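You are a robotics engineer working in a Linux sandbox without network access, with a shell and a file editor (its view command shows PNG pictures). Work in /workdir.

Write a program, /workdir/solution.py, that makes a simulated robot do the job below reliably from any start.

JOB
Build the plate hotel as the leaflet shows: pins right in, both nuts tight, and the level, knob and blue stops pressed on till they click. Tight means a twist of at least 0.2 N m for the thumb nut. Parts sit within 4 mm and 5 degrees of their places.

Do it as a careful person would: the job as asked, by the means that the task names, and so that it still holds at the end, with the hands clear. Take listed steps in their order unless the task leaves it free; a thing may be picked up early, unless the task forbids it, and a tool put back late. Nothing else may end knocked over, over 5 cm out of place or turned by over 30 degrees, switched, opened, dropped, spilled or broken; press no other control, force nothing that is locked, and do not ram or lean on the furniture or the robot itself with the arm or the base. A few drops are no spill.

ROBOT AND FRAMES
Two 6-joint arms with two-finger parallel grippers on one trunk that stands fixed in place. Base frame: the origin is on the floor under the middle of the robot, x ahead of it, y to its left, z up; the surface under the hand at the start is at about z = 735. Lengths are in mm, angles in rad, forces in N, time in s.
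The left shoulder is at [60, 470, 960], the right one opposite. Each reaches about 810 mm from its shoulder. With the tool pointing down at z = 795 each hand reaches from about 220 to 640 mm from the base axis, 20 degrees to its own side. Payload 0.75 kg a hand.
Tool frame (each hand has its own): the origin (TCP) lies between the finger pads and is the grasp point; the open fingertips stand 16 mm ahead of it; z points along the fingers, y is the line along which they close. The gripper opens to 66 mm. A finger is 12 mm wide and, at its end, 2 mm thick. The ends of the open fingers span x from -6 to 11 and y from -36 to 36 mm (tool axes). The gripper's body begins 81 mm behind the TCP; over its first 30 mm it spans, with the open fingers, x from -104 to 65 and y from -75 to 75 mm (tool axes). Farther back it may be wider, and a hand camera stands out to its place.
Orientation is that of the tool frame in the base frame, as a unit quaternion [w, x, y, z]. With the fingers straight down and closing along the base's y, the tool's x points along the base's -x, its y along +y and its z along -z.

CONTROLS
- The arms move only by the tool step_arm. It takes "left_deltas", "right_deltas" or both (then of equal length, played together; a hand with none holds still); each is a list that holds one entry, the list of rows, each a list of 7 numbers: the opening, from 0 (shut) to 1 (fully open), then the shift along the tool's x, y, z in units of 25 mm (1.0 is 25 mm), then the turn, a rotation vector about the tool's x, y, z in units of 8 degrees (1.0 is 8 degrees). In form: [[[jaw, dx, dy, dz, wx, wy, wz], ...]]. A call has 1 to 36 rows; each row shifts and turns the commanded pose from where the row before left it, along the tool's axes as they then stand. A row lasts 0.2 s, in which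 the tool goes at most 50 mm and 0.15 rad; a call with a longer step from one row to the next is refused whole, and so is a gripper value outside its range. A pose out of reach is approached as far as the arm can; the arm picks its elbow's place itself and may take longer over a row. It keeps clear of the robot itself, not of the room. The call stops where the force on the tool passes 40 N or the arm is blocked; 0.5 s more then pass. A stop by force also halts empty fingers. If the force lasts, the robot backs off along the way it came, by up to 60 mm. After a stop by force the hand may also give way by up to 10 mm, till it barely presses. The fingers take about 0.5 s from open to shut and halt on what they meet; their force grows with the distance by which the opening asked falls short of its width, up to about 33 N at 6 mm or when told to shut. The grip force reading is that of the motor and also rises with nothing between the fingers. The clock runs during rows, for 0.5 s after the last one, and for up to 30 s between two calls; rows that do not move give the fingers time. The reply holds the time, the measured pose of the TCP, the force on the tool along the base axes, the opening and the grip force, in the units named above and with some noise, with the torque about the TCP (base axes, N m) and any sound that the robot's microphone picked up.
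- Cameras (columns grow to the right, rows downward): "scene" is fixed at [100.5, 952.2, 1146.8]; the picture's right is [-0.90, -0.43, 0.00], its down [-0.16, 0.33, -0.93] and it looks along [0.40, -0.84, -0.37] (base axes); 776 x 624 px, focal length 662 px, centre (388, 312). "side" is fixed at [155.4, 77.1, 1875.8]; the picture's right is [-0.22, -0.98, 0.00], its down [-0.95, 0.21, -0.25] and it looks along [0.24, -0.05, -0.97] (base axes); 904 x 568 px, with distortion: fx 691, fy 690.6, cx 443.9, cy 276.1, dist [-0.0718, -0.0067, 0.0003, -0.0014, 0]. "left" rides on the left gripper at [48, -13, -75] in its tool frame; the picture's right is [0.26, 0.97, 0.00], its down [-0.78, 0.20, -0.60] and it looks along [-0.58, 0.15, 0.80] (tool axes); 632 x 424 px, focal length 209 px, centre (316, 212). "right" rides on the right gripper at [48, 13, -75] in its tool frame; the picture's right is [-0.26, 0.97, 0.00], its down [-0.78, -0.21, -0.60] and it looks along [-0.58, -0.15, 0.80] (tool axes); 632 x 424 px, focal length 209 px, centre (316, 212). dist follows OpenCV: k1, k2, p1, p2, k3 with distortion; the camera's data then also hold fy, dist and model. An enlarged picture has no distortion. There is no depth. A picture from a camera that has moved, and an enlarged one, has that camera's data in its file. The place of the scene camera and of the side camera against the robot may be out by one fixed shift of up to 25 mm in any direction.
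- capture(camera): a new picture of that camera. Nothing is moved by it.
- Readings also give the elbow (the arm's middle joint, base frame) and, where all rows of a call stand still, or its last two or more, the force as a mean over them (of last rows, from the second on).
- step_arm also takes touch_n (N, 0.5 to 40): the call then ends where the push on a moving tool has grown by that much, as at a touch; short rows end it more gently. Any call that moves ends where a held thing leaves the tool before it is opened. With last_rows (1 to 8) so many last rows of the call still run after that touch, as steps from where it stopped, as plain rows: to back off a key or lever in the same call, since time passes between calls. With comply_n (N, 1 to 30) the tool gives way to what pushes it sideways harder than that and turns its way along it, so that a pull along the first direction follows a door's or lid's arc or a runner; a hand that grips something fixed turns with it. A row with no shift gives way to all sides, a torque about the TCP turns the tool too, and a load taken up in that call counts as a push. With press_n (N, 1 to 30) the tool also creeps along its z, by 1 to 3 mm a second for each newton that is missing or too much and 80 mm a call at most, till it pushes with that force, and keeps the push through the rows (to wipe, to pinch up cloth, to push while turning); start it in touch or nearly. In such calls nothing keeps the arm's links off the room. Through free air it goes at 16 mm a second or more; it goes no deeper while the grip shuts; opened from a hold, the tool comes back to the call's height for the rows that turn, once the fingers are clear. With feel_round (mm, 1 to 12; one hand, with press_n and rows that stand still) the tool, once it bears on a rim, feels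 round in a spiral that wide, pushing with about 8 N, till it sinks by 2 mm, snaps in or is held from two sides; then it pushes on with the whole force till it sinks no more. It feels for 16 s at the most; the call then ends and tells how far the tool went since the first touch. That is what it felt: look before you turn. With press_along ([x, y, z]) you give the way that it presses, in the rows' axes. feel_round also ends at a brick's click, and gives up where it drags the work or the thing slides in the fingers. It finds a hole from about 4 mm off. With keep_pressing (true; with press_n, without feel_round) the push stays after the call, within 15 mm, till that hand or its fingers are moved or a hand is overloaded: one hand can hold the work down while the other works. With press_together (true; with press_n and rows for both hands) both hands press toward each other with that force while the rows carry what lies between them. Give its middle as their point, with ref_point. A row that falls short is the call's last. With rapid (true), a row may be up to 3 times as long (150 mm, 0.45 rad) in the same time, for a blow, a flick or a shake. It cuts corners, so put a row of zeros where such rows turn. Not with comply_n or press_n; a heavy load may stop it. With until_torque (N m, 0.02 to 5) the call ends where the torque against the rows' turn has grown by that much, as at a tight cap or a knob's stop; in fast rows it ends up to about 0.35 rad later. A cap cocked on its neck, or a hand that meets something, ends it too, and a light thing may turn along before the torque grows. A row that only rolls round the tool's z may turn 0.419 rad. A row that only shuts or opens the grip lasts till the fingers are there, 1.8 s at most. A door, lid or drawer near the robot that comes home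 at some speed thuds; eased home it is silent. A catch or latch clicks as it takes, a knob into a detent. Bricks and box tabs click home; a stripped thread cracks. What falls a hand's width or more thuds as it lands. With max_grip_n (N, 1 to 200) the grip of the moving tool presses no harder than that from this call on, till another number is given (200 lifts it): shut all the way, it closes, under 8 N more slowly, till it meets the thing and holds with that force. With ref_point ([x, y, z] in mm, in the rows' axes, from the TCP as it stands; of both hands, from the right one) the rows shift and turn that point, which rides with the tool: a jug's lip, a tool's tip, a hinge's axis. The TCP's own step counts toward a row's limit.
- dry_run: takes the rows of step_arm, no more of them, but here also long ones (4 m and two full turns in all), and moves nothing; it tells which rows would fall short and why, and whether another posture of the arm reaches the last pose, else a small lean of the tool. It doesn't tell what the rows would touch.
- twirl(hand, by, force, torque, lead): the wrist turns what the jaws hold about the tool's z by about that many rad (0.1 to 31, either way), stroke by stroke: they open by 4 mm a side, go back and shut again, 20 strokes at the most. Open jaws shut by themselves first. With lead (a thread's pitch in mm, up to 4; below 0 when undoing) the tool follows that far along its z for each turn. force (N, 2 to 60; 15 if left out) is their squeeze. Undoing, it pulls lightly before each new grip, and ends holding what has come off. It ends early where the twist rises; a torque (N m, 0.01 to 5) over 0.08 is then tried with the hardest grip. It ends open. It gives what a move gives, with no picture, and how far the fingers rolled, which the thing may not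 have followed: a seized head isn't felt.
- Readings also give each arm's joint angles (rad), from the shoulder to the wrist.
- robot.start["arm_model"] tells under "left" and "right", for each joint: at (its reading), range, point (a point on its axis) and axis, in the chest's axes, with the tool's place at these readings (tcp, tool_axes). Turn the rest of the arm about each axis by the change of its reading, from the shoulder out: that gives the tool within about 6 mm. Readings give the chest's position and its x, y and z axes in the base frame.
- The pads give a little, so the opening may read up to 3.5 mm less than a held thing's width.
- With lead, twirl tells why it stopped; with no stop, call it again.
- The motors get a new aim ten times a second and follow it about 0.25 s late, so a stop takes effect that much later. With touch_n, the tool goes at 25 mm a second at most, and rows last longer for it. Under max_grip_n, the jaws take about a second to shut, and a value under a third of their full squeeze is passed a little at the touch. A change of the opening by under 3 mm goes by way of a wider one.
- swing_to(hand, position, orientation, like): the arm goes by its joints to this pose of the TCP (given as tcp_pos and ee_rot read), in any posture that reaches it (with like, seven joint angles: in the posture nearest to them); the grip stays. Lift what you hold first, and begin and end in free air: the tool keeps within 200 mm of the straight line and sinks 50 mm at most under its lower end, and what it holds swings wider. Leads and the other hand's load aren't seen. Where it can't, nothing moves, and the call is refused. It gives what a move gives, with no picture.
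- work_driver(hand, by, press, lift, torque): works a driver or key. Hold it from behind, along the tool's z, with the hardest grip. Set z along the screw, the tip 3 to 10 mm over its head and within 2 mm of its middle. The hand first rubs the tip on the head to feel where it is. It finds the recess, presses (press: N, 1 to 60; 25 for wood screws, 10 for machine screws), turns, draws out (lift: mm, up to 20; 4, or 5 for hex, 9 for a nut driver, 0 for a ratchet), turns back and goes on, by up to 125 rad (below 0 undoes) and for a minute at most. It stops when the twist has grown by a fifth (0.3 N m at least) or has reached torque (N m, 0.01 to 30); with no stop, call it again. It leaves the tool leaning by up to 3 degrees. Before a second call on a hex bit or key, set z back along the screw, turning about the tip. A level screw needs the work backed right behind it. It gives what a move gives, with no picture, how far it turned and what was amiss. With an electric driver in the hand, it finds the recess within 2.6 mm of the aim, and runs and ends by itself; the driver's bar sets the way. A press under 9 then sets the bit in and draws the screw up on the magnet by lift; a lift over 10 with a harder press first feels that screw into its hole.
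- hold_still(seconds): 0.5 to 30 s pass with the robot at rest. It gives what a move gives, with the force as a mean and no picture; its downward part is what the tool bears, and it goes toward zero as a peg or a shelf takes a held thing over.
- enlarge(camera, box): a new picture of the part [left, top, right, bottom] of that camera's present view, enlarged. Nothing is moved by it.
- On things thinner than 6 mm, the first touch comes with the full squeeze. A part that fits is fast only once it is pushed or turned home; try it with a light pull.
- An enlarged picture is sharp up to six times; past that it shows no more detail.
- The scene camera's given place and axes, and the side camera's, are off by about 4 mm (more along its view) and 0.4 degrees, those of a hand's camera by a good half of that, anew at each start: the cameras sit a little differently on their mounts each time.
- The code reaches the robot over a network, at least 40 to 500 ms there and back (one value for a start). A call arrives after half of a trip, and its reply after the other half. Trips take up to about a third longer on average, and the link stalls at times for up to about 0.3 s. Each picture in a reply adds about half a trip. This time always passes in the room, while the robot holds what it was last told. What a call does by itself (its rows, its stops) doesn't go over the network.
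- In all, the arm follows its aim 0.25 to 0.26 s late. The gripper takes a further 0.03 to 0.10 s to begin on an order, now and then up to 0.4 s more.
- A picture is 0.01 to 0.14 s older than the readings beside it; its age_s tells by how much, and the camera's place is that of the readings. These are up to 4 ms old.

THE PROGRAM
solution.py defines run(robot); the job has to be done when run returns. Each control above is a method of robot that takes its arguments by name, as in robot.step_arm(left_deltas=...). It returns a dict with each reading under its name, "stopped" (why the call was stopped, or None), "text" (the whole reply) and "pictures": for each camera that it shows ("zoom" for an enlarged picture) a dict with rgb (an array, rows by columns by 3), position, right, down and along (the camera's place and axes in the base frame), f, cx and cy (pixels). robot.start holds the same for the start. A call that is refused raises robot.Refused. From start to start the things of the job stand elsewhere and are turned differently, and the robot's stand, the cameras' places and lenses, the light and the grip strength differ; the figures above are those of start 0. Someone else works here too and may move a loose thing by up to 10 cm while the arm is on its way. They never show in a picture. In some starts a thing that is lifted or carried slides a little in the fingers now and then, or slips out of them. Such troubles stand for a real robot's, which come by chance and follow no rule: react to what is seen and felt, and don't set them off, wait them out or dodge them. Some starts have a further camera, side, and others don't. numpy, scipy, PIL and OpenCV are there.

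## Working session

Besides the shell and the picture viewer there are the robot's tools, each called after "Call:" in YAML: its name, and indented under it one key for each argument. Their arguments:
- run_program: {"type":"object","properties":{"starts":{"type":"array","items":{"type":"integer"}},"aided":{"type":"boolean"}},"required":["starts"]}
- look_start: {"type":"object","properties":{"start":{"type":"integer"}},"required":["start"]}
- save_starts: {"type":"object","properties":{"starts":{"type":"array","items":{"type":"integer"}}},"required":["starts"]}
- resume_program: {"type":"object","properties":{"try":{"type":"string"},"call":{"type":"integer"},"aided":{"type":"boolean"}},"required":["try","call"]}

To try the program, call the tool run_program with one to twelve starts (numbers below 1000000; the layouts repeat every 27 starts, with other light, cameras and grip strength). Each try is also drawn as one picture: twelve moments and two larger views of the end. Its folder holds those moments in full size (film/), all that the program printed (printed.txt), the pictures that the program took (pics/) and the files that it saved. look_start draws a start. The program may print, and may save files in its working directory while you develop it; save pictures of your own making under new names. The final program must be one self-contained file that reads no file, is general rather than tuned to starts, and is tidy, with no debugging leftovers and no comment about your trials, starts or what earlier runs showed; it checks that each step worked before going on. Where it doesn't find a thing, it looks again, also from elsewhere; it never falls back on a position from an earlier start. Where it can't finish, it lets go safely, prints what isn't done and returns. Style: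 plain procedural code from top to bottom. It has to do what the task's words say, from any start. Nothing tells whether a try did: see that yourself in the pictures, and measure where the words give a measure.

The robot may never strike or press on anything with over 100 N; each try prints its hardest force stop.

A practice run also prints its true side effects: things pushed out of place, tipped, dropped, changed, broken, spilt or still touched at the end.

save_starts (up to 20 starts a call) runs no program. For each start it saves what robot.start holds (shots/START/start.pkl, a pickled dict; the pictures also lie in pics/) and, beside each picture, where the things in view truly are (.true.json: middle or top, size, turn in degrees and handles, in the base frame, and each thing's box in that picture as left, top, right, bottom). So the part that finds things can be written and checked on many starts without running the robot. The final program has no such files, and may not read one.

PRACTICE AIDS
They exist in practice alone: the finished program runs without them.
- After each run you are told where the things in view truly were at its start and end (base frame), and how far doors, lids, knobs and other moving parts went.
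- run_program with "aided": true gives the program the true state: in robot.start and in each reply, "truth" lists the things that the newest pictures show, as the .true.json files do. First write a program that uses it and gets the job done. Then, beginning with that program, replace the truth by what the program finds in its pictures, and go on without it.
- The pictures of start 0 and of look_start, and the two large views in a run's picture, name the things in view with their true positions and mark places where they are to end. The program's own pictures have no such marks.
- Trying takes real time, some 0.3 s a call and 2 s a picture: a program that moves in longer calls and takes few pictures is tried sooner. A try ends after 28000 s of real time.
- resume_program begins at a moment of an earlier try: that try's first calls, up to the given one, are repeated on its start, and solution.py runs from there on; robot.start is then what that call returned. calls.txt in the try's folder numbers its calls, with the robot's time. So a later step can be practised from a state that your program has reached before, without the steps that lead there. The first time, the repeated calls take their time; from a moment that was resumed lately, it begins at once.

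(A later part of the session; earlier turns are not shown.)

```bash
cd /workdir; cat src/g_plan.py src/h_look.py src/i_find.py
```

```text
# ---------------------------------------------------------------- keeping clear
# A body is a pair of a shape and its pose in the room.

def skin_of(shape):
    """Points along the shape's edges, thinned out for distance checks."""
    if not hasattr(shape, "skin"):
        points = np.vstack(shape.corners + [shape.all_samples[:, :3]])
        cell = np.clip(norm(shape.hi - shape.lo) / 40, 3, 12)
        shape.skin = points[np.unique(points // cell, axis=0, return_index=True)[1]]
    return shape.skin


def gather(bodies):
    """Prepares bodies for many distance checks."""
    poses = np.array([T for _, T in bodies]).reshape(-1, 4, 4)
    return Record(bodies=bodies, back=inv(poses), lo=np.array([s.lo for s, _ in bodies]).reshape(-1, 3),
                  hi=np.array([s.hi for s, _ in bodies]).reshape(-1, 3))


def reach_into(shape, points, limit):
    points = points[((points > shape.lo - limit) & (points < shape.hi + limit)).all(1)]
    return min(limit, depth_outside(shape, points).min()) if len(points) else limit


def gap(bodies, obstacles, limit):
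    """The least distance of the bodies from the gathered obstacles, if that is under limit."""
    for shape, T in bodies:
        M = obstacles.back @ T
        middle = M[:, :3, :3] @ middle_of(shape) + M[:, :3, 3]
        half = np.abs(M[:, :3, :3]) @ (shape.hi - shape.lo) / 2 + limit
        for i in np.flatnonzero(((middle + half > obstacles.lo) & (middle - half < obstacles.hi)).all(1)):
            other = obstacles.bodies[i][0]
            limit = reach_into(other, apply(M[i], skin_of(shape)), limit)
            limit = reach_into(shape, apply(inv(M[i]), skin_of(other)), limit)
            if limit <= 0:
                return limit
    return limit


def height_of(bodies):
    return min((skin_of(shape) @ T[2, :3]).min() + T[2, 3] for shape, T in bodies) - TABLE


def finger_bodies(T, width):
    return [(FINGERS[s], T @ shift(0, s * width / 2, 0)) for s in BOTH]


def arm_bodies(arm, q, width):
    """The fingers, the hand and the two limbs."""
    base = place(arm.parent)
    upper, fore, tool = link_poses(arm, q + arm.offsets)
    T = base @ tool @ arm.tool.local
    return finger_bodies(T, width) + [(HAND, T), (LIMB, base @ fore), (LIMB, base @ upper)]


def other_arm(arm):
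    return room.arms[arm is room.arms[0]]


def load_of(arm):
    return [t for t in room.things if rides_on(t, arm.tool)]


def surroundings(arm, without=()):
    """The bodies that this arm has to keep clear of."""
    other = other_arm(arm)
    return ([body_of(t) for t in room.things
             if not any(rides_on(t, node) for node in (arm.tool, *without))]
            + arm_bodies(other, other.q, other.width))


def moving_bodies(arm, q, width):
    T = true_pose(arm, q) @ inv(place(arm.tool))
    return arm_bodies(arm, q, width)[:4] + [(t.shape, T @ place(t)) for t in load_of(arm)]


def clearance(arm, q, width, obstacles, limit):
    bodies = moving_bodies(arm, q, width)
    return gap(bodies, obstacles, min(limit, height_of(bodies)))


def way_is_clear(arm, stops, obstacles, margin):
    """Whether the way through these joint angles keeps the margin, which narrows toward its ends."""
    width = max(arm.jaw, arm.width)
    path = [q for a, b in zip(stops, stops[1:]) for q in steps_between(arm, a, b, 14, 0.09)]
    spare = [clearance(arm, q, width, obstacles, margin) for q in (stops[0], stops[-1])]
    for k in sorted(range(len(path)), key=lambda k: k * 0.618034 % 1):
        needed = min(margin, spare[0] - 1 + 1.5 * k, spare[1] - 1 + 1.5 * (len(path) - 1 - k))
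        if clearance(arm, path[k], width, obstacles, margin) < needed:
            return False
    return True


def raised(arm, q, amounts):
    """q with the shoulder raised and the elbow folded by these angles."""
    return np.clip(q + [0, -amounts[0] - amounts[1] / 2, amounts[1], 0, 0, 0], LOWEST, HIGHEST)


def find_way(arm, goal):
    """Joint angles to pass through on the way to goal, or None."""
    obstacles, chance = gather(surroundings(arm)), np.random.RandomState(0)
    lifts = [(0, 0), (0.12, 0), (0.25, 0), (0.2, 0.4), (0.4, 0.2), (0.55, 0.5)]
    ways = sorted(itertools.product(lifts, lifts), key=np.sum)
    ways += list(chance.uniform((-0.1, -0.4), (0.7, 1.0), (60, 2, 2)))
    for margin, (first, last) in itertools.product((24, 12), ways):
        stops = [arm.q, raised(arm, arm.q, first), raised(arm, goal, last), goal]
        if way_is_clear(arm, stops, obstacles, margin):
            return stops
    return None


def eased(arm, stops):
    """A path through the stops that starts and ends slowly."""
    fine = np.array([stops[0]] + [q for a, b in zip(stops, stops[1:]) for q in steps_between(arm, a, b, 6, 0.02)])
    moves = np.array([twist_of(inv(tool_pose(arm, a)) @ tool_pose(arm, b)) for a, b in zip(fine, fine[1:])])
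    cost = np.r_[0, np.cumsum(np.maximum(norm(moves[:, :3], axis=1) / 40, norm(moves[:, 3:], axis=1) / 0.135) + 1e-9)]
    count = int(cost[-1] + 2.5)
    pace = np.minimum(np.minimum(np.arange(count) + 1, count - np.arange(count) - 0.4), 2.5)
    return list(np.array([np.interp(np.cumsum(pace) / pace.sum() * cost[-1], cost, j) for j in fine.T]).T)


def travel(arm, goal):
    stops = find_way(arm, goal)
    return stops is not None and follow(arm, eased(arm, stops))


def line_to(arm, T, step=8, start=None):
    """Joint angles that take the tool straight to T, or None."""
    start = place(arm.tool) if start is None else start
    move = twist_of(inv(start) @ T)
    count = int(max(norm(move[:3]) / step, norm(move[3:]) / 0.1)) + 1
    path = [joints_for(arm, blend(start, T, (k + 1) / count)) for k in range(count)]
    if any(q is None for q in path) or np.abs(np.diff([path[0]] + path, axis=0)).max() > 0.8:
        return None
    return path


def glide(arm, T, step=8):
    path = line_to(arm, T, step)
    return path is not None and follow(arm, path)


def park(arm):
    goal = np.array([-0.25, -0.6, 1.9, 0, 1.3, 0])
    if np.abs(arm.q - goal)[:3].max() > 0.1:
        travel(arm, np.r_[goal[:5], arm.q[5]])


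def awkwardness(q):
    """A cost for postures near the arm's limits or a straight wrist."""
    near = np.minimum(q - LOWEST, HIGHEST - q)
    return np.square(np.maximum(1 - near / [0.3, 0.2, 0.35, 0.3, 0.35, 0.3], 0)).sum() + 0.1 * abs(q[3])
# ---------------------------------------------------------------- looking

def shoot(arm, part=None):
    """A picture from the hand's camera, or an enlarged part of it."""
    if part is None:
        picture = make_picture(room.robot.capture(camera=arm.name)["pictures"][arm.name])
    else:
        picture = make_picture(room.robot.enlarge(camera=arm.name, box=[int(v) for v in part])["pictures"]["zoom"])
    miss = twist_of(inv(tool_pose(arm, arm.q)) @ picture.pose @ inv(arm.mount))
    J = jacobian(arm, arm.q) * np.array([1, 1, 1, 600, 600, 600])[:, None]
    set_joints(arm, arm.q + J.T @ np.linalg.solve(J @ J.T + 100 * np.eye(6), miss * [1, 1, 1, 600, 600, 600]))
    return picture


def frame_round(arm, points, margin):
    """The part of the camera's view that holds these points and a margin in mm."""
    X = apply(inv(place(arm.camera)), points)
    X = X[in_picture(arm.lens, X, -60)]
    if not len(X):
        return None
    uv, slack = project(arm.lens, X), margin * arm.lens.f / X[:, 2:]
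    lo, hi = np.maximum((uv - slack).min(0), 0), np.minimum((uv + slack).max(0), arm.lens.size)
    half = arm.lens.size * np.clip(((hi - lo) / arm.lens.size).max(), 0.2, 1) / 2
    middle = np.clip((lo + hi) / 2, half, arm.lens.size - half)
    return None if half[0] > 0.42 * arm.lens.size[0] else [*(middle - half), *(middle + half)]


def blockers_for(arm, thing, camera, q=None):
    """What may hide the thing from the arm's camera, as seen from there."""
    other, back = other_arm(arm), inv(camera)
    tool = camera @ inv(arm.camera.local)
    carried = tool @ inv(place(arm.tool))
    found = [(shape, back @ T, 0.8) for shape, T in finger_bodies(tool, arm.width)]
    found += [(shape, back @ T, 8) for shape, T in arm_bodies(other, other.q, other.width)]
    return found + [(t.shape, back @ (carried if rides_on(t, arm.tool) else np.eye(4)) @ place(t), 0.3)
                    for t in room.things if t is not thing and t.kind != "unseen"]


def fit_from_coarse(pictures, shape, start, Z, S, blockers, slack):
    """Fits in ever sharper pictures, as wide at first as the prior (Z, S) asks for, up to slack mm."""
    fit, bodies = Record(pose=start, cov=S, match=0.0, count=0, score=0.0), [(shape, np.eye(4))]
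    sharpest = max(p.f for p in pictures)
    for usable in [p for p in pictures if p.f < 0.4 * sharpest], pictures:
        edges = edges_in_view(usable, bodies, fit.pose, (), 12)
        if len(edges):
            picture = max(usable, key=lambda p: p.f)
            J = edge_geometry(picture, edges, fit.pose)[2]
            doubt = 1.5 * np.sqrt(np.percentile(((J @ fit.cov) * J).sum(1), 80))
            first = np.clip(min(doubt, slack * np.median(norm(J[:, :3], axis=1))), 2.5, 14)
            fit = fit_pose(usable, bodies, fit.pose, S, blockers, np.geomspace(first, 1, 4 if first < 5 else 6), Z)
    return fit


def fit_noise(shape, Z, f):
    """What one fit can be off by, however many edges agree: most along the line of sight."""
    size, middle = norm(shape.hi - shape.lo), middle_of(shape)
    sight = Z[:3, :3].T @ apply(Z, middle)
    blur = 0.08 + 0.25 * norm(sight) / f
    noise = np.diag([blur ** 2] * 3 + [(2 * blur / size) ** 2] * 3)
    noise[:3, :3] += np.outer(sight, sight) * (1.5 * blur / size) ** 2
    return adjoint(shift(middle)) @ noise @ adjoint(shift(middle)).T


def fit_thing(arm, pictures, thing, slack=10, thorough=False):
    """Fits the thing to the pictures, near where it is believed to be."""
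    shape, blockers = thing.shape, blockers_for(arm, thing, place(arm.camera))
    Z, H = relative(thing, arm.camera)
    S = H @ room.cov @ H.T + fit_noise(shape, Z, max(p.f for p in pictures))
    fit = fit_from_coarse(pictures, shape, Z, Z, S, blockers, slack)
    for _ in range(2 * thorough):
        start = slide_to_fit(pictures[0], shape, fit.pose, blockers, S) if fit.match < 0.92 else fit.pose
        if np.abs(apply(start, [shape.lo, shape.hi]) - apply(fit.pose, [shape.lo, shape.hi])).max() < 1:
            break
        fit = max(fit, fit_from_coarse(pictures, shape, start, Z, S, blockers, 1.2), key=lambda fit: fit.score)
    fit.H, fit.S, fit.change = H, S, twist_of(inv(Z) @ fit.pose)
    fit.surprise = fit.change @ inv(S) @ fit.change
    return fit


def observe(arm, pictures, thing, least=0.55):
    """Whether the thing is where it is believed to be; if so, that is taken in. None if out of sight."""
    fit = fit_thing(arm, pictures, thing)
    if fit.count < 12:
        return None
    if fit.match < least or fit.surprise > 40:
        return False
    correct(fit.H, fit.S, fit.change, fit.cov)
    return True


def calibrate_camera(arm, picture):
    """Finds how the camera sits on the hand, from the fingers in its picture."""
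    Z, H = relative(arm.tool, arm.camera)
    S = H @ room.cov @ H.T + np.diag(np.square([0.15, 0.15, 0.2, 0.001, 0.001, 0.001]))
    fit = fit_pose([picture], finger_bodies(np.eye(4), arm.width), Z, S, (), (10, 8, 6, 4, 3, 2, 1.4, 1.4))
    if fit.match > 0.5:
        correct(H, S, twist_of(inv(Z) @ fit.pose), fit.cov)
    arm.lens = Record(f=picture.f, centre=picture.centre, size=picture.size)


def views_of(arm, point, distance, leans, across):
    """Joint angles that put the point into the clear half of the picture, the handiest first."""
    hold = inv(arm.camera.local @ pose(rot_x(0.45)) @ shift(0, 0, distance))
    found = []
    for lean, heading, roll in itertools.product(radians(leans), range(12), range(12)):
        ray = pose(rot_z(heading * pi / 6) @ rot_y(pi - lean) @ rot_z(roll * pi / 6), point)
        q = joints_for(arm, ray @ hold) if lean > 0 or heading == 0 else None
        if q is not None:
            askew = 0 if across is None else 1 - ray[:3, 0] @ across
            found.append((awkwardness(q) + 2 * lean + 0.15 * np.abs(q - arm.q).sum() + 6 * askew, q))
    return [q for _, q in sorted(found, key=lambda item: item[0])]


def go_and_view(arm, point, distance, leans=(0, 15, 30, 45), across=None):
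    """Brings the camera to where it sees the point, the picture's right along across if that is given."""
    obstacles = gather(surroundings(arm))
    for q in views_of(arm, point, distance, leans, across):
        if clearance(arm, q, max(arm.jaw, arm.width), obstacles, 30) >= 30 and travel(arm, q):
            return True
    return False


def shoot_clear_half(arm):
    width, height = arm.lens.size
    return [shoot(arm, (left * width, 0, (left + 0.55) * width, 0.55 * height)) for left in (0, 0.45)]
# ---------------------------------------------------------------- finding things on the table

KIT = {"foot": 1, "leaflet": 1, "nest": 4, "upright": 2, "bar": 1, "target": 1,
       "knob": 1, "level": 1, "pin": 2, "stop": 4, "post": 1, "nut": 2}
COLOURS = {"knob": "red", "level": "green", "pin": "yellow", "stop": "blue", "post": "dark", "nut": "dark"}
SEARCH = {"foot": ((0, 2 * pi), [0]), "leaflet": ((-2, -1.1), [0]), "bar": ((0, pi), [0]),
          **dict.fromkeys(("nest", "upright"), ((0, pi), [0, pi])),
          "pin": ((0, pi), [a + b for a in (0, pi) for b in (0, 0.4, -0.4)]),
          **dict.fromkeys(("post", "target"), ((0, pi), [0, 0.5, -0.5]))}
WHOLE_TABLE = 530, 0, 750


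def ramp(value, lo, hi):
    return np.clip((value - lo) / (hi - lo), 0, 1).astype(np.float32)


def table_points(arm, uv):
    """Where the rays through these pixels meet the table's plane; far away for those that miss it."""
    camera = place(arm.camera)
    rays = np.c_[(uv - arm.lens.centre) / arm.lens.f, np.ones(len(uv))] @ camera[:3, :3].T
    return camera[:3, 3] + rays * (camera[2, 3] - TABLE) / np.maximum(-rays[:, 2:], 0.05)


def colour_classes(tone, bench):
    """How well each pixel fits each class of colour, judged against the blue of the table."""
    red, green, blue = np.moveaxis(tone, 2, 0)
    light, warm, fresh = (red + green + blue) / 3, red - blue, green - (red + blue) / 2
    bluish = bench & (warm < np.percentile(warm[bench], 12) + 0.07)
    warm, fresh = warm - np.median(warm[bluish]), fresh - np.median(fresh[bluish])
    plain = (bench & (np.abs(warm) < 0.07)).astype(np.float32)
    total, weight = [cv2.blur(m, (121, 121)) for m in (plain * light, plain)]
    light = light - (total + 0.02 * np.median(light[bluish])) / (weight + 0.02)
    table = ramp(np.abs(warm), 0.17, 0.09) * ramp(light, 0.3, 0.15) * ramp(light, -0.9, -0.6)
    return dict(table=table, solid=1 - table, blue=ramp(warm, -0.1, -0.3),
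                dark=ramp(light, -0.25, -0.55) * ramp(warm, 0, 0.12) * ramp(warm, 0.8, 0.6),
                red=ramp(warm, 0.5, 0.8) * ramp(fresh, -0.08, -0.2),
                green=ramp(warm, 0.15, 0.35) * ramp(fresh - 0.5 * warm, -0.17, -0.08) * ramp(fresh, 0.04, 0.12),
                yellow=ramp(warm, 0.4, 0.65) * ramp(fresh, -0.06, 0.04) * ramp(fresh - 0.5 * warm, -0.08, -0.17))


def colour_maps(arm, pictures):
    """The classes of colour over the camera's whole view; "free" marks where the table could show."""
    camera, size = place(arm.camera), tuple(int(v) for v in arm.lens.size)
    uv = np.stack(np.meshgrid(np.arange(1.5, size[0], 4), np.arange(1.5, size[1], 4)), -1)
    points = table_points(arm, uv.reshape(-1, 2))
    free = unhidden(apply(inv(camera), points + 2 * EZ), blockers_for(arm, None, camera))
    bench = free & (np.abs(points[:, :2] - (530, 0)) < (360, 620)).all(1)
    free, bench = [cv2.resize(m.reshape(uv.shape[:2]).astype(np.uint8), size) > 0 for m in (free, bench)]
    maps = {"free": np.zeros(size[::-1], np.float32)}
    for picture in pictures:
        scale = arm.lens.f / picture.f
        M = np.c_[np.eye(2) * scale, arm.lens.centre - picture.centre * scale]
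        tone = cv2.warpAffine(picture.tone, M, size, flags=cv2.INTER_NEAREST)
        shown = tone[..., 0] > 0
        if (shown & bench).sum() > 500:
            for name, image in dict(colour_classes(tone, shown & bench), free=free).items():
                maps.setdefault(name, 0 * maps["free"])[shown] = image[shown]
    return maps


def probes_of(thing, rest):
    """Pairs of a colour and points of a resting thing that show it: first inside it, then beside it."""
    kind, shape, back = thing.kind, thing.shape, inv(rest)
    large = kind in ("foot", "leaflet")
    margin, top = (7, 70) if large else (5, np.inf)
    points = np.random.RandomState(0).uniform(shape.lo - 2 * margin, shape.hi + 2 * margin, (20000, 3))
    depth, feet = depth_outside(shape, points), apply(back, apply(rest, points) * (1, 1, 0))
    covered = sight_blocked(shape, apply(back, 1e4 * EZ), feet, 0.8 * margin).any(1)
    rim = np.minimum(points - shape.lo, shape.hi - points)[:, shape.hi - shape.lo > 100].min(1, initial=99)
    points = apply(rest, points)
    low = (points[:, 2] > 0) & (points[:, 2] < top)
    inside = points[(depth < -1) & low & ((rim > 5) & (rim < 16) if large else True)]
    beside = points[(depth > margin) & (depth < 1.5 * margin) & low & ~covered]
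    probes = [(COLOURS.get(kind, "solid"), inside[:40]), ("table", beside[:40])]
    return probes + [("dark", points[(depth < 0) & (points[:, 2] > 22)][:24])] * (kind == "foot")


def map_values(arm, image, points):
    """The image's values at rows of points in the room; zero outside it."""
    uv = project(arm.lens, apply(inv(place(arm.camera)), points)).astype(np.float32)
    return np.vstack([cv2.remap(image, uv[k:k + 30000], None, cv2.INTER_NEAREST) for k in range(0, len(uv), 30000)])


def likely_spots(arm, maps, probes, turns, near, count):
    """The places and turns on the table where the probes best fit the colours; near is (x, y, radius)."""
    colour, inside = probes[0]
    size = norm(inside[:, :2], axis=1).max()
    step = np.clip(size / 20, 2.5, 7)
    grid = np.stack(np.meshgrid(*[np.arange(c - near[2], c + near[2], step) for c in near[:2]], [TABLE]), -1)
    grid = grid.reshape(-1, 3)
    nearby = cv2.dilate(maps[colour] * maps["free"], np.ones((9, 9) if size > 90 else (1, 1)))
    grid = grid[(np.abs(grid[:, :2] - (530, 0)) < (360, 720)).all(1)
                & (map_values(arm, nearby, grid[:, None] + np.percentile(inside[:, 2], 25) * EZ)[:, 0] > 0.4)]
    if not len(grid):
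        return []
    turns = np.arange(*turns, np.clip(2.2 * step / size, 0.07, 0.4))
    scores = np.ones((len(turns), len(grid)))
    for colour, points in probes:
        image = (maps[colour] - 0.6) * maps["free"]
        scores *= [1 + map_values(arm, image, grid[:, None] + points @ rot_z(a).T).mean(1) / 0.6 for a in turns]
    found = []
    while len(found) < count and scores.max() > 1.25:
        a, k = np.unravel_index(scores.argmax(), scores.shape)
        found.append(pose(rot_z(turns[a]), grid[k]))
        scores[:, norm(grid - grid[k], axis=1) < 20 + size / 3] = 0
    return found


def set_on_table(thing, T, doubt):
    """Believes the thing to rest at T, give or take doubt in mm and a hundredth of that in rad."""
    thing.parent, thing.local = None, T
    level = [5, 0.04, 0.04] if thing.kind == "leaflet" else [0.3, 0.003, 0.003]
    loosen(thing, spread_at(upright_frame(thing), [doubt, doubt, *level, doubt / 100]), 0)


def rate_guess(arm, pictures, maps, thing, spot, rest, probes):
    """Fits the thing as resting near the spot; the fit's merit is zero if it is not there."""
    kind, shape = thing.kind, thing.shape
    set_on_table(thing, spot @ rest, 30)
    fit = fit_thing(arm, pictures, thing, np.clip(norm(shape.hi) / 20, 3, 10))
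    fit.guess, T = thing.local, thing.local @ twist_pose(fit.change)
    inside, beside = [apply(T @ inv(rest), points)[None] for _, points in probes[:2]]
    shown = map_values(arm, maps["free"], np.hstack([inside, inside, beside])).mean()
    filled = map_values(arm, maps[probes[0][0]], inside).mean()
    others = gather([body_of(t) for t in room.things if t.kind not in ("unseen", "stand") and not rides_on(t, thing)])
    sound = (fit.match > 0.72 and fit.count > 15 and fit.surprise < 30 and filled > 0.45 * shown
             and shown > {"foot": 0.6, "leaflet": 0.6, "nest": 0.75, "upright": 0.75}.get(kind, 0.88)
             and gap([(shape, T)], others, 0) > -4)
    fit.merit = sound * fit.match ** 2 * fit.score
    if room.verbose: print('   ',kind, spot[:2, 3], round(yaw_of(spot), 2), 'match',round(fit.match, 2), fit.count, round(fit.score), 'sur',round(fit.surprise, 1),'shown', round(shown, 2),'filled',round(filled,2),sound)
    return fit


def find_in_view(arm, pictures, thing, near=WHOLE_TABLE):
    """Looks for a missing thing in these pictures."""
    kind, rest, maps = thing.kind, KINDS[thing.kind].rest, colour_maps(arm, pictures)
    if "table" not in maps:
        return False
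    probes = probes_of(thing, rest)
    turns, flips = SEARCH.get(kind, ((0, 0.01), [0]))
    for spot in likely_spots(arm, maps, probes, turns, near, 3):
        best = max((rate_guess(arm, pictures, maps, thing, spot @ pose(rot_z(a)), rest, probes) for a in flips),
                   key=lambda fit: fit.merit)
        if best.merit > 0:
            set_on_table(thing, best.guess, 30)
            correct(best.H, best.S, best.change, best.cov)
            room.missing.remove(thing)
            room.things.append(thing)
            return True
    return False


def lose(thing):
    thing.built = False
    room.things.remove(thing)
    room.missing.append(thing)


def study(arm, pictures):
    """Follows up the known things in these pictures and looks for the missing ones."""
    for thing in sorted(room.things, key=lambda t: -norm(t.shape.hi)):
        if thing.kind in KIT and thing.kind != "leaflet":
            observe(arm, pictures, thing, 0.65)
    for kind in KIT:
        for thing in [t for t in room.missing if t.kind == kind]:
            if not find_in_view(arm, pictures, thing):
                break


SURVEY = [((480, 130), 430, (0, 15, 30), 0), ((330, 280), 420, (0, 15), 0), ((660, 280), 400, (0, 15, 30), 0),
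          ((470, 60), 300, (45,), 1), ((470, 60), 300, (45,), -1)]
SECOND_LOOKS = [((x, y), 330, (0, 15, 30), quarter) for quarter in (0, 2)
                for x, y in ((700, 480), (300, 480), (500, 450), (290, 80), (720, 100), (520, 200))]


def scan(arm, views, needed=None):
    """Studies the table from these views on the arm's side, all of them or while needed() holds."""
    for (x, y), distance, leans, quarter in views:
        if needed is None or needed():
            arm.jaw = arm.jaw if load_of(arm) else OPEN
            across = rot_z(arm.side * quarter * pi / 2) @ EY
            if go_and_view(arm, (x, -arm.side * y, TABLE), distance, leans, across):
                study(arm, shoot_clear_half(arm))


def look_for(kinds):
    """Searches the table for the missing things of these kinds."""
    def needed():
        return any(t.kind in kinds for t in room.missing)
    for views, arm in itertools.product((SECOND_LOOKS[:6], SURVEY[:3] + SECOND_LOOKS[6:]), room.arms[::-1]):
        if needed():
            park(other_arm(arm))
            scan(arm, views, needed)
    return not needed()


def survey():
    """Finds the kit and, from seeing it in many postures, the arms' offsets."""
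    unseen = add_thing("unseen", None, np.eye(4))
    for arm in room.arms:
        park(other_arm(arm))
        scan(arm, SURVEY)
    look_for(KIT)
    room.things.remove(unseen)
    mark_bench()


def mark_bench():
    """Takes the ground that the kit covers as safe to put things on."""
    points = np.vstack([apply(place(t), skin_of(t.shape)) for t in room.things if t.kind in KIT] + [[450, 0, 0]])
    room.bench = points[:, :2].min(0), points[:, :2].max(0)
```

```bash
cd /workdir; cat src/j_grip.py src/m_site.py src/z_run.py
```

```text
# ---------------------------------------------------------------- choosing a grip
# A seat says where a kind of part belongs in a parent. The part enters along the seat's way,
# by its depth, and waits for that at the stage.

BACK_OFF, SPARE, LOW_LEAN = 65, 14, radians(70)


def make_seat(kind, parent, at, depth, force, way=-EZ, aside=None):
    stage = -way * (depth + 28) if aside is None else aside - way * (depth + 8)
    return Record(kind=kind, parent=parent, local=shift(at), depth=depth, force=force, way=way, stage=stage)


def seat_pose(seat):
    return seat.local if seat.parent is None else place(seat.parent) @ seat.local


@functools.cache
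def grips_of(kind):
    """The tool's poses on the part, each with the width that it grips."""
    found = []
    for (point, across, width), angle, flip in itertools.product(KINDS[kind].grips, np.arange(48) * pi / 24, BOTH):
        along, closing = turn(across * angle) @ -EZ, flip * across
        R, rest = np.c_[np.cross(closing, along), closing, along], KINDS[kind].rest
        grip = pose(R, point - R @ PAD)
        grip = shift(rest[2, :3] * max(0, 2.5 - TABLE - height_of(finger_bodies(rest @ grip, width)))) @ grip
        if ((len(KINDS[kind].turns) != 24 or angle < pi) and lean_of(rest @ grip) < LOW_LEAN and gap(
                finger_bodies(grip, width + 5) + [(HAND, grip)], gather([(KINDS[kind].shape, np.eye(4))]), 1) > 0):
            found.append((grip, width))
    return found


def lean_of(T):
    return np.arccos(np.clip(-T[2, 2], -1, 1))


def reach_through(arm, poses):
    """The joint angles for these tool poses and their awkwardness, if they join up."""
    path = []
    for T in poses:
        path.append(joints_for(arm, T))
        if path[-1] is None or np.abs(path[-1] - path[0]).max() > 1.1:
            return None
    return Record(poses=poses, path=path, cost=max(awkwardness(q) for q in path))


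def pick_options(arm, T, kind, grip):
    """Ways to take a part at T by this grip: tool poses for gripping, coming and lifting."""
    found = []
    for symmetry in KINDS[kind].turns:
        tool = T @ symmetry @ grip
        if lean_of(tool) < LOW_LEAN:
            option = reach_through(arm, [tool, tool @ shift(0, 0, -BACK_OFF), shift(0, 0, 45) @ tool])
            if option:
                option.symmetry = symmetry
                option.cost += 0.6 * lean_of(tool) ** 2
                found.append(option)
    return sorted(found, key=lambda option: option.cost)


def seat_options(arm, seat, grip):
    """Ways to seat a part by this grip: tool poses for seated, leaving and waiting at the stage."""
    found, goal = [], seat_pose(seat)
    least, most = (0, LOW_LEAN) if seat.parent is None else KINDS[seat.kind].tilts
    for symmetry in KINDS[seat.kind].turns:
        tool = goal @ symmetry @ grip
        if least <= lean_of(tool) <= most:
            option = reach_through(arm, [tool, tool @ shift(0, 0, -50), shift(goal[:3, :3] @ seat.stage) @ tool])
            if option:
                option.symmetry = symmetry
                found.append(option)
    return sorted(found, key=lambda option: option.cost)


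def crowding(arm, option, width, obstacles):
    """A cost for passing close to things, infinite if the hand would touch one, and for poses that have failed."""
    q, cost = option.path, 0
    for angles in q[0], (q[0] + q[1]) / 2, q[1], q[2]:
        bodies = arm_bodies(arm, angles, min(width + SPARE, OPEN))
        tips, hand = gap(bodies[:2], obstacles, 9), gap(bodies[2:4], obstacles, min(20, height_of(bodies[2:4])))
        if tips < 2 or hand < 7 or height_of(bodies[:2]) < 2:
            return np.inf
        cost = max(cost, (9 - tips) / 5 + (20 - hand) / 12)
    misses = [twist_of(inv(T) @ option.poses[0]) for T in room.letdowns]
    return cost + sum(0.8 for miss in misses if norm(miss[:3]) < 15 and norm(miss[3:]) < 0.4)


def seen_near(arm, shape, T, point, blockers):
    """How many of the shape's edge samples near a point show; all as seen from the camera."""
    edges = edges_in_view([arm.lens], [(shape, np.eye(4))], T, blockers, 1)
    return (norm(apply(T, edges[:, :3]) - point, axis=1) < 35).sum()


def blindness(arm, seat, option, grip, width):
    """A cost for not seeing the seat and the part's leading end from the stage."""
    if seat.parent is None:
        return 0
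    back, shape, goal = inv(option.poses[2] @ arm.camera.local), KINDS[seat.kind].shape, seat_pose(seat)
    fingers = [(s, back @ T, 0.8) for s, T in finger_bodies(option.poses[2], width)]
    others = [(t.shape, back @ place(t), 0.3) for t in room.things if t.built and t is not seat.parent]
    part, tip = back @ option.poses[2] @ inv(grip), leading_end(seat.kind)
    counts = [seen_near(arm, shape, part, apply(part, tip), fingers),
              seen_near(arm, seat.parent.shape, back @ place(seat.parent),
                        apply(back @ goal, tip - seat.depth * seat.way), fingers + others + [(shape, part, 0.3)])]
    return sum(1.5 * np.exp(-count / 25) for count in counts)


def leading_end(kind):
    return np.array({"nest": (0, 83, 0), "pin": (0, 29, 0)}.get(kind, (0, 0, 0)), float)


def best_of(options, penalty):
    """The cheapest of options that are sorted by cost, once a penalty is added."""
    best = None
    for option in options:
        if best is not None and option.cost >= best.total - 0.15:
            break
        option.total = option.cost + penalty(option)
        if option.total < (np.inf if best is None else best.total):
            best = option
    return best


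def all_but(parts):
    return gather([body_of(t) for t in room.things if t not in parts])


def bare_plans(kind):
    return [Record(arm=arm, grip=grip, width=width, total=0) for arm in room.arms for grip, width in grips_of(kind)]


def with_pick(plan, part, obstacles, bound=np.inf):
    """The plan with the best way to take the part added, if the two cost less than bound."""
    options = [o for o in pick_options(plan.arm, place(part), part.kind, plan.grip) if plan.total + o.cost < bound]
    pick = best_of(options, lambda option: crowding(plan.arm, option, plan.width, obstacles))
    if pick and plan.total + pick.total < bound:
        return Record(**{**vars(plan), "part": part, "pick": pick, "total": plan.total + pick.total})
    return None


def with_put(plan, seat, obstacles, bound=np.inf):
    """The plan with the best way into the seat added, if the two cost less than bound."""
    options = [o for o in seat_options(plan.arm, seat, plan.grip) if plan.total + o.cost < bound]
    put = best_of(options, lambda option: crowding(plan.arm, option, plan.width, obstacles))
    total = plan.total + put.total if put else np.inf
    if put and seat.parent is not None:
        far_side = plan.arm.side * (seat_pose(seat) - place(things_of("foot")[0]))[1, 3] > 35
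        total += blindness(plan.arm, seat, put, plan.grip, plan.width) + 3.5 * far_side
    return Record(**{**vars(plan), "seat": seat, "put": put, "total": total}) if total < bound else None


def by_cost(plans):
    return sorted(filter(None, plans), key=lambda plan: plan.total)


def complete(halves, add, what, obstacles, bound=np.inf):
    """The cheapest plan under bound that add makes of one of the half plans, or None."""
    best = None
    for half in halves:
        if half.total < bound - 0.15:
            best = add(half, what, obstacles, bound) or best
            bound = best.total if best else bound
    return best


def free_spots(part):
    """Yields seats on the table with room around them, in a mixed order that starts near the part."""
    rest, obstacles = KINDS[part.kind].rest, all_but([part])
    lo, hi = np.maximum(room.bench[0], (205, -620)), np.minimum(room.bench[1], (800, 620))
    draws = room.chance.uniform((*lo, -pi, 0.2, 0), (*hi, pi, 1, 200), (4000, 5))
    for x, y, yaw, _, _ in draws[np.argsort(norm(draws[:, :2] - centre_of(part)[:2], axis=1) * draws[:, 3] + draws[:, 4])]:
        spot = make_seat(part.kind, None, (0, 0, 0), 0, 0, -rest[2, :3])
        spot.local = pose(rot_z(yaw), (x, y, TABLE)) @ rest
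        outline = apply(spot.local, skin_of(part.shape))[:, :2]
        if (outline > lo).all() and (outline < hi).all() and gap([(part.shape, spot.local)], obstacles, 15) >= 15:
            yield spot


def lying_at(part, spot):
    return Record(**{**vars(part), "local": spot.local})


def plan_by_table(part, puts, bound):
    """The first of two moves by way of the table that end with one of puts and cost less than bound."""
    obstacles, best = all_but([part]), None
    picks = by_cost(with_pick(plan, part, obstacles) for plan in bare_plans(part.kind))
    for count, spot in enumerate(free_spots(part) if picks else ()):
        if count > (40 if best else 120 if bound < np.inf else 700):
            break
        second = complete(puts, with_pick, lying_at(part, spot), obstacles, bound - picks[0].total)
        first = second and complete(picks, with_put, spot, obstacles, bound - second.total)
        if first:
            best, bound = first, first.total + second.total
            best.both = bound
    return best


def plan_next(parts, seats):
    """The best way to bring one of the parts into one of the seats, or first to a better spot; or None."""
    obstacles = all_but(parts)
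    puts = by_cost(with_put(plan, seat, obstacles) for plan in bare_plans(parts[0].kind) for seat in seats)
    best = next(iter(by_cost(complete(puts, with_pick, part, all_but([part])) for part in parts)), None)
    if puts and parts[0].kind != "target" and not (best and best.total < 4):
        bound = best.total - 1 if best else np.inf
        for part in sorted(parts, key=lambda part: -puts[0].arm.side * centre_of(part)[1], reverse=True):
            first = plan_by_table(part, puts, bound)
            best, bound = (first, first.both - 0.5) if first else (best, bound)
    return best
# ---------------------------------------------------------------- making room
# The hands can build the hotel only with its front toward them, and cannot reach behind its tower.

SITE = pose(rot_z(-pi / 2), (440, -30, TABLE))
PLATE = make_shape([box(-165, 165, -100, 100, 0, 55, 8)])
TOWER = make_shape([box(-90, 90, 55, 95, 0, 240, 8)])
SHELVES = make_shape([box(-110, 110, -105, 55, 0, 165, 8)])


def stands_well(foot):
    miss = twist_of(inv(SITE) @ place(foot))
    return abs(miss[0]) < 75 and -60 < miss[1] < 35 and abs(miss[5]) < 0.12


def way_of(foot):
    """The poses by which the foot is drawn near, then to the middle, and then turned."""
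    T, way = place(foot), []
    stops = [T, pose(T[:3, :3], (SITE[0, 3], *T[1:3, 3])), pose(T[:3, :3], (*SITE[:2, 3], T[2, 3])), SITE]
    for A, B in zip(stops, stops[1:]) if not stands_well(foot) else ():
        move = twist_of(inv(A) @ B)
        count = int(max(norm(move[:3]) / 15, norm(move[3:]) / 0.1))
        way += [blend(A, B, (k + 1) / count) for k in range(count)]
    return way


def loose_parts():
    """The parts that may be moved about on the table, the largest first."""
    return sorted((t for t in room.things if t.kind in KIT and t.kind not in ("foot", "leaflet", "target")
                   and t.parent is None), key=lambda t: -np.prod(t.shape.hi - t.shape.lo))


def can_be_taken(part, site):
    """Whether a hand will get at the part when its turn comes."""
    built = {"upright": [], **dict.fromkeys(("pin", "bar", "nut", "knob"), [TOWER])}.get(part.kind, [TOWER, SHELVES])
    obstacles = gather([(shape, site) for shape in [KINDS["foot"].shape] + built]
                       + [body_of(t) for t in room.things if t.kind in ("stand", "leaflet", "target")])
    return any(with_pick(plan, part, obstacles, 2.7) for plan in bare_plans(part.kind))


def put_aside(part, lies_badly):
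    """Takes the part to a free spot where it does not lie badly. False if there is no way to."""
    obstacles = all_but([part])
    picks = by_cost(with_pick(plan, part, obstacles) for plan in bare_plans(part.kind))
    spots = (spot for spot in free_spots(part) if picks and not lies_badly(lying_at(part, spot)))
    plans = filter(None, (complete(picks, with_put, spot, obstacles) for spot in itertools.islice(spots, 150)))
    plans = by_cost(itertools.islice(plans, 3))
    if plans:
        move_part(plans[0])
    return bool(plans)


def clear_around(parts):
    """Moves one neighbour away from these parts."""
    near = gather([body_of(part) for part in parts])

    def distance(other):
        return gap([body_of(other)], near, 90)
    return any(put_aside(other, lambda t: distance(t) < 90)
               for other in sorted(loose_parts(), key=distance) if other not in parts and distance(other) < 90)


def hauls_for(arm, foot, way):
    """The grips on the foot by which the arm can follow the start of the way."""
    found = []
    for grip, width in grips_of("foot"):
        path = []
        for T in [place(foot) @ grip @ shift(0, 0, -BACK_OFF)] + [T @ grip for T in [place(foot)] + way[:12]]:
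            q = joints_for(arm, T)
            if q is None or awkwardness(q) > 0.9 or (path and np.abs(q - path[-1]).max() > 0.6):
                break
            path.append(q)
        if len(path) > 2 and lean_of(grip) < radians(55):
            found.append(Record(arm=arm, grip=grip, width=width, path=path, point=apply(grip, PAD)))
    return found


def plan_haul(foot, way):
    """A grip for each hand, far apart, with which both follow the way for long; or None."""
    def merit(pair):
        lever = min(norm(pair[0].point - pair[1].point), 220)
        return min(len(hand.path) - 2 for hand in pair) * lever ** 2 * (lever > 100) / (
            1 + sum(0.3 * lean_of(hand.grip) ** 2 for hand in pair))

    def is_clear(pair):
        for angles in zip(*[hand.path for hand in pair]):
            left, right = [arm_bodies(hand.arm, q, hand.width + SPARE) for hand, q in zip(pair, angles)]
            if gap(left, gather(right), 25) < 25 or gap(left[:4] + right[:4], obstacles, 8) < 8:
                return False
        return True
    obstacles = all_but([foot])
    pairs = sorted(itertools.product(*[hauls_for(arm, foot, way) for arm in room.arms]), key=merit, reverse=True)
    return next((pair for pair in pairs if merit(pair) > 0 and is_clear(pair)), None)


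def haul(foot, hands):
    """Grips the foot with both hands and slides it over the table."""
    holding = []
    for hand in hands:
        if reach_for(hand.arm, foot, hand.grip, hand.width, hand.path[0]):
            holding.append(hand)
    if len(holding) == 2:
        count = min(len(hand.path) for hand in hands)
        paths = [np.linspace(a, b, 3)[1:] for hand in hands
                 for a, b in zip([hand.arm.q] + hand.path[2:count], hand.path[2:count])]
        play([(hand.arm, aims_for(hand.arm, path)) for hand, path in zip(hands, np.reshape(paths, (2, -1, 6)))])
        for hand in hands:
            relax(hand.arm)
        now, own = [apply(place(hand.arm.tool), PAD) for hand in hands], [hand.point for hand in hands]
        R = rot_z(np.arctan2(*(now[1] - now[0])[1::-1]) - np.arctan2(*(own[1] - own[0])[1::-1]))
        set_on_table(foot, pose(R, (*(np.mean(now, 0) - R @ np.mean(own, 0))[:2], TABLE)), 5)
    for hand in holding:
        let_go(hand.arm, hand.width)
    if not look_at(hands[0].arm, foot):
        look_again(hands[0].arm, foot)


def make_room(foot):
    """Brings the foot to where it can be worked on, and first every part out of its way and into reach."""
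    for _ in range(45):
        if not look_for(["foot"]):
            return False
        way = way_of(foot)
        swept, site = gather([(PLATE, T) for T in way]), SITE if way else place(foot)

        def lies_badly(part, margin=22):
            return gap([body_of(part)], swept, margin) < margin or not can_be_taken(part, site)
        if not any(put_aside(part, lies_badly) for part in loose_parts() if lies_badly(part, 8)):
            hands = way and plan_haul(foot, way)
            if not hands:
                break
            haul(foot, hands)
    return stands_well(foot)
# ---------------------------------------------------------------- the job

def set_up(robot):
    vars(room).update(robot=robot, cov=np.zeros((0, 0)), nodes=[], things=[], missing=[], heard="", letdowns=[],
                      chance=np.random.RandomState(0), verbose=0)
    stand = add_thing("stand", None, np.eye(4), [0.1, 0.1, 12, 0.002, 0.002, 0.001])
    room.arms = [add_arm(name, stand, robot.start) for name in ("left", "right")]
    for arm in room.arms:
        calibrate_camera(arm, make_picture(robot.start["pictures"][arm.name]))
    for kind, count in KIT.items():
        for _ in range(count):
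            lose(add_thing(kind, None, np.eye(4)))
    next(t for t in room.missing if t.kind == "target").shape = TARGET_IN_HOLDER


def part_in(seat):
    return next((t for t in things_of(seat.kind, True)
                 if t.parent is seat.parent and norm(t.local[:3, 3] - seat.local[:3, 3]) < 25), None)


def is_done(part):
    """Whether a part that has been put in needs no more work."""
    return part.tight if part.kind == "nut" else part.kind in SNAP_FITS or is_home(part.plan)


def fill(seats):
    """Fits a part into each of the seats. Returns whether that worked."""
    kind = seats[0].kind
    for _ in range(8 * len(seats)):
        unfinished = [part for part in map(part_in, seats) if part and not is_done(part)]
        empty = [seat for seat in seats if not part_in(seat)]
        if unfinished:
            (screw_down if kind == "nut" else press_in_again)(unfinished[0])
        elif empty:
            look_for([kind, "foot"])
            plan = things_of("foot") and things_of(kind) and plan_next(things_of(kind), empty)
            if plan:
                move_part(plan)
            elif not (things_of("foot") and things_of(kind) and clear_around(things_of(kind))):
                return False
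        else:
            return True
    return False


def steps():
    """The leaflet's steps: for each a name and the seats to fill."""
    foot = things_of("foot")[0]
    yield "uprights", [make_seat("upright", foot, (x, 75.8, 14), 40, 8) for x in (-60, 60)]
    pins = [make_seat("pin", foot, (x, 61.8, 34), 29, 8, EY) for x in (-60, 60)]
    yield "pins", pins
    yield "tie bar", [make_seat("bar", foot, (0, 75.8, 199.2), 23, 5)]
    uprights = things_of("upright", True)
    yield "thumb nuts", [make_seat("nut", upright, (0, 0, NUT_DOWN + 6.8), 6, 3) for upright in uprights]
    yield "knob", [make_seat("knob", things_of("bar", True)[0], (0, 0, 10), 12, 20)]
    for pin in things_of("pin", True):
        press_in_again(pin)
    yield "pins", pins
    for name, height in ("lower", 49.9), ("upper", 120.2):
        yield name + " nests", [make_seat("nest", u, (0, -94.1, height), 21.8, 4, aside=-25 * EY) for u in uprights]
        yield name + " stops", [make_seat("stop", nest, (0, -74.6, 29.8), 10, 20) for nest in things_of("nest", True)]
    yield "post", [make_seat("post", foot, (138, -59.8, 14), 16, 10)]
    yield "level", [make_seat("level", foot, (-135.3, -59.8, 14), 6, 20)]
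    yield "camera target", [make_seat("target", things_of("post", True)[0], (0, 0, 44), 14, 4)]


def build():
    if not (things_of("foot") and make_room(things_of("foot")[0])):
        print("Not done: the foot could not be found or brought into reach, and nothing is built.")
        return
    for name, seats in steps():
        if not fill(seats):
            print("Not done:", name, "and the steps after it.")
            return


def run(robot):
    set_up(robot)
    survey()
    build()
    for arm in room.arms:
        park(arm)
```

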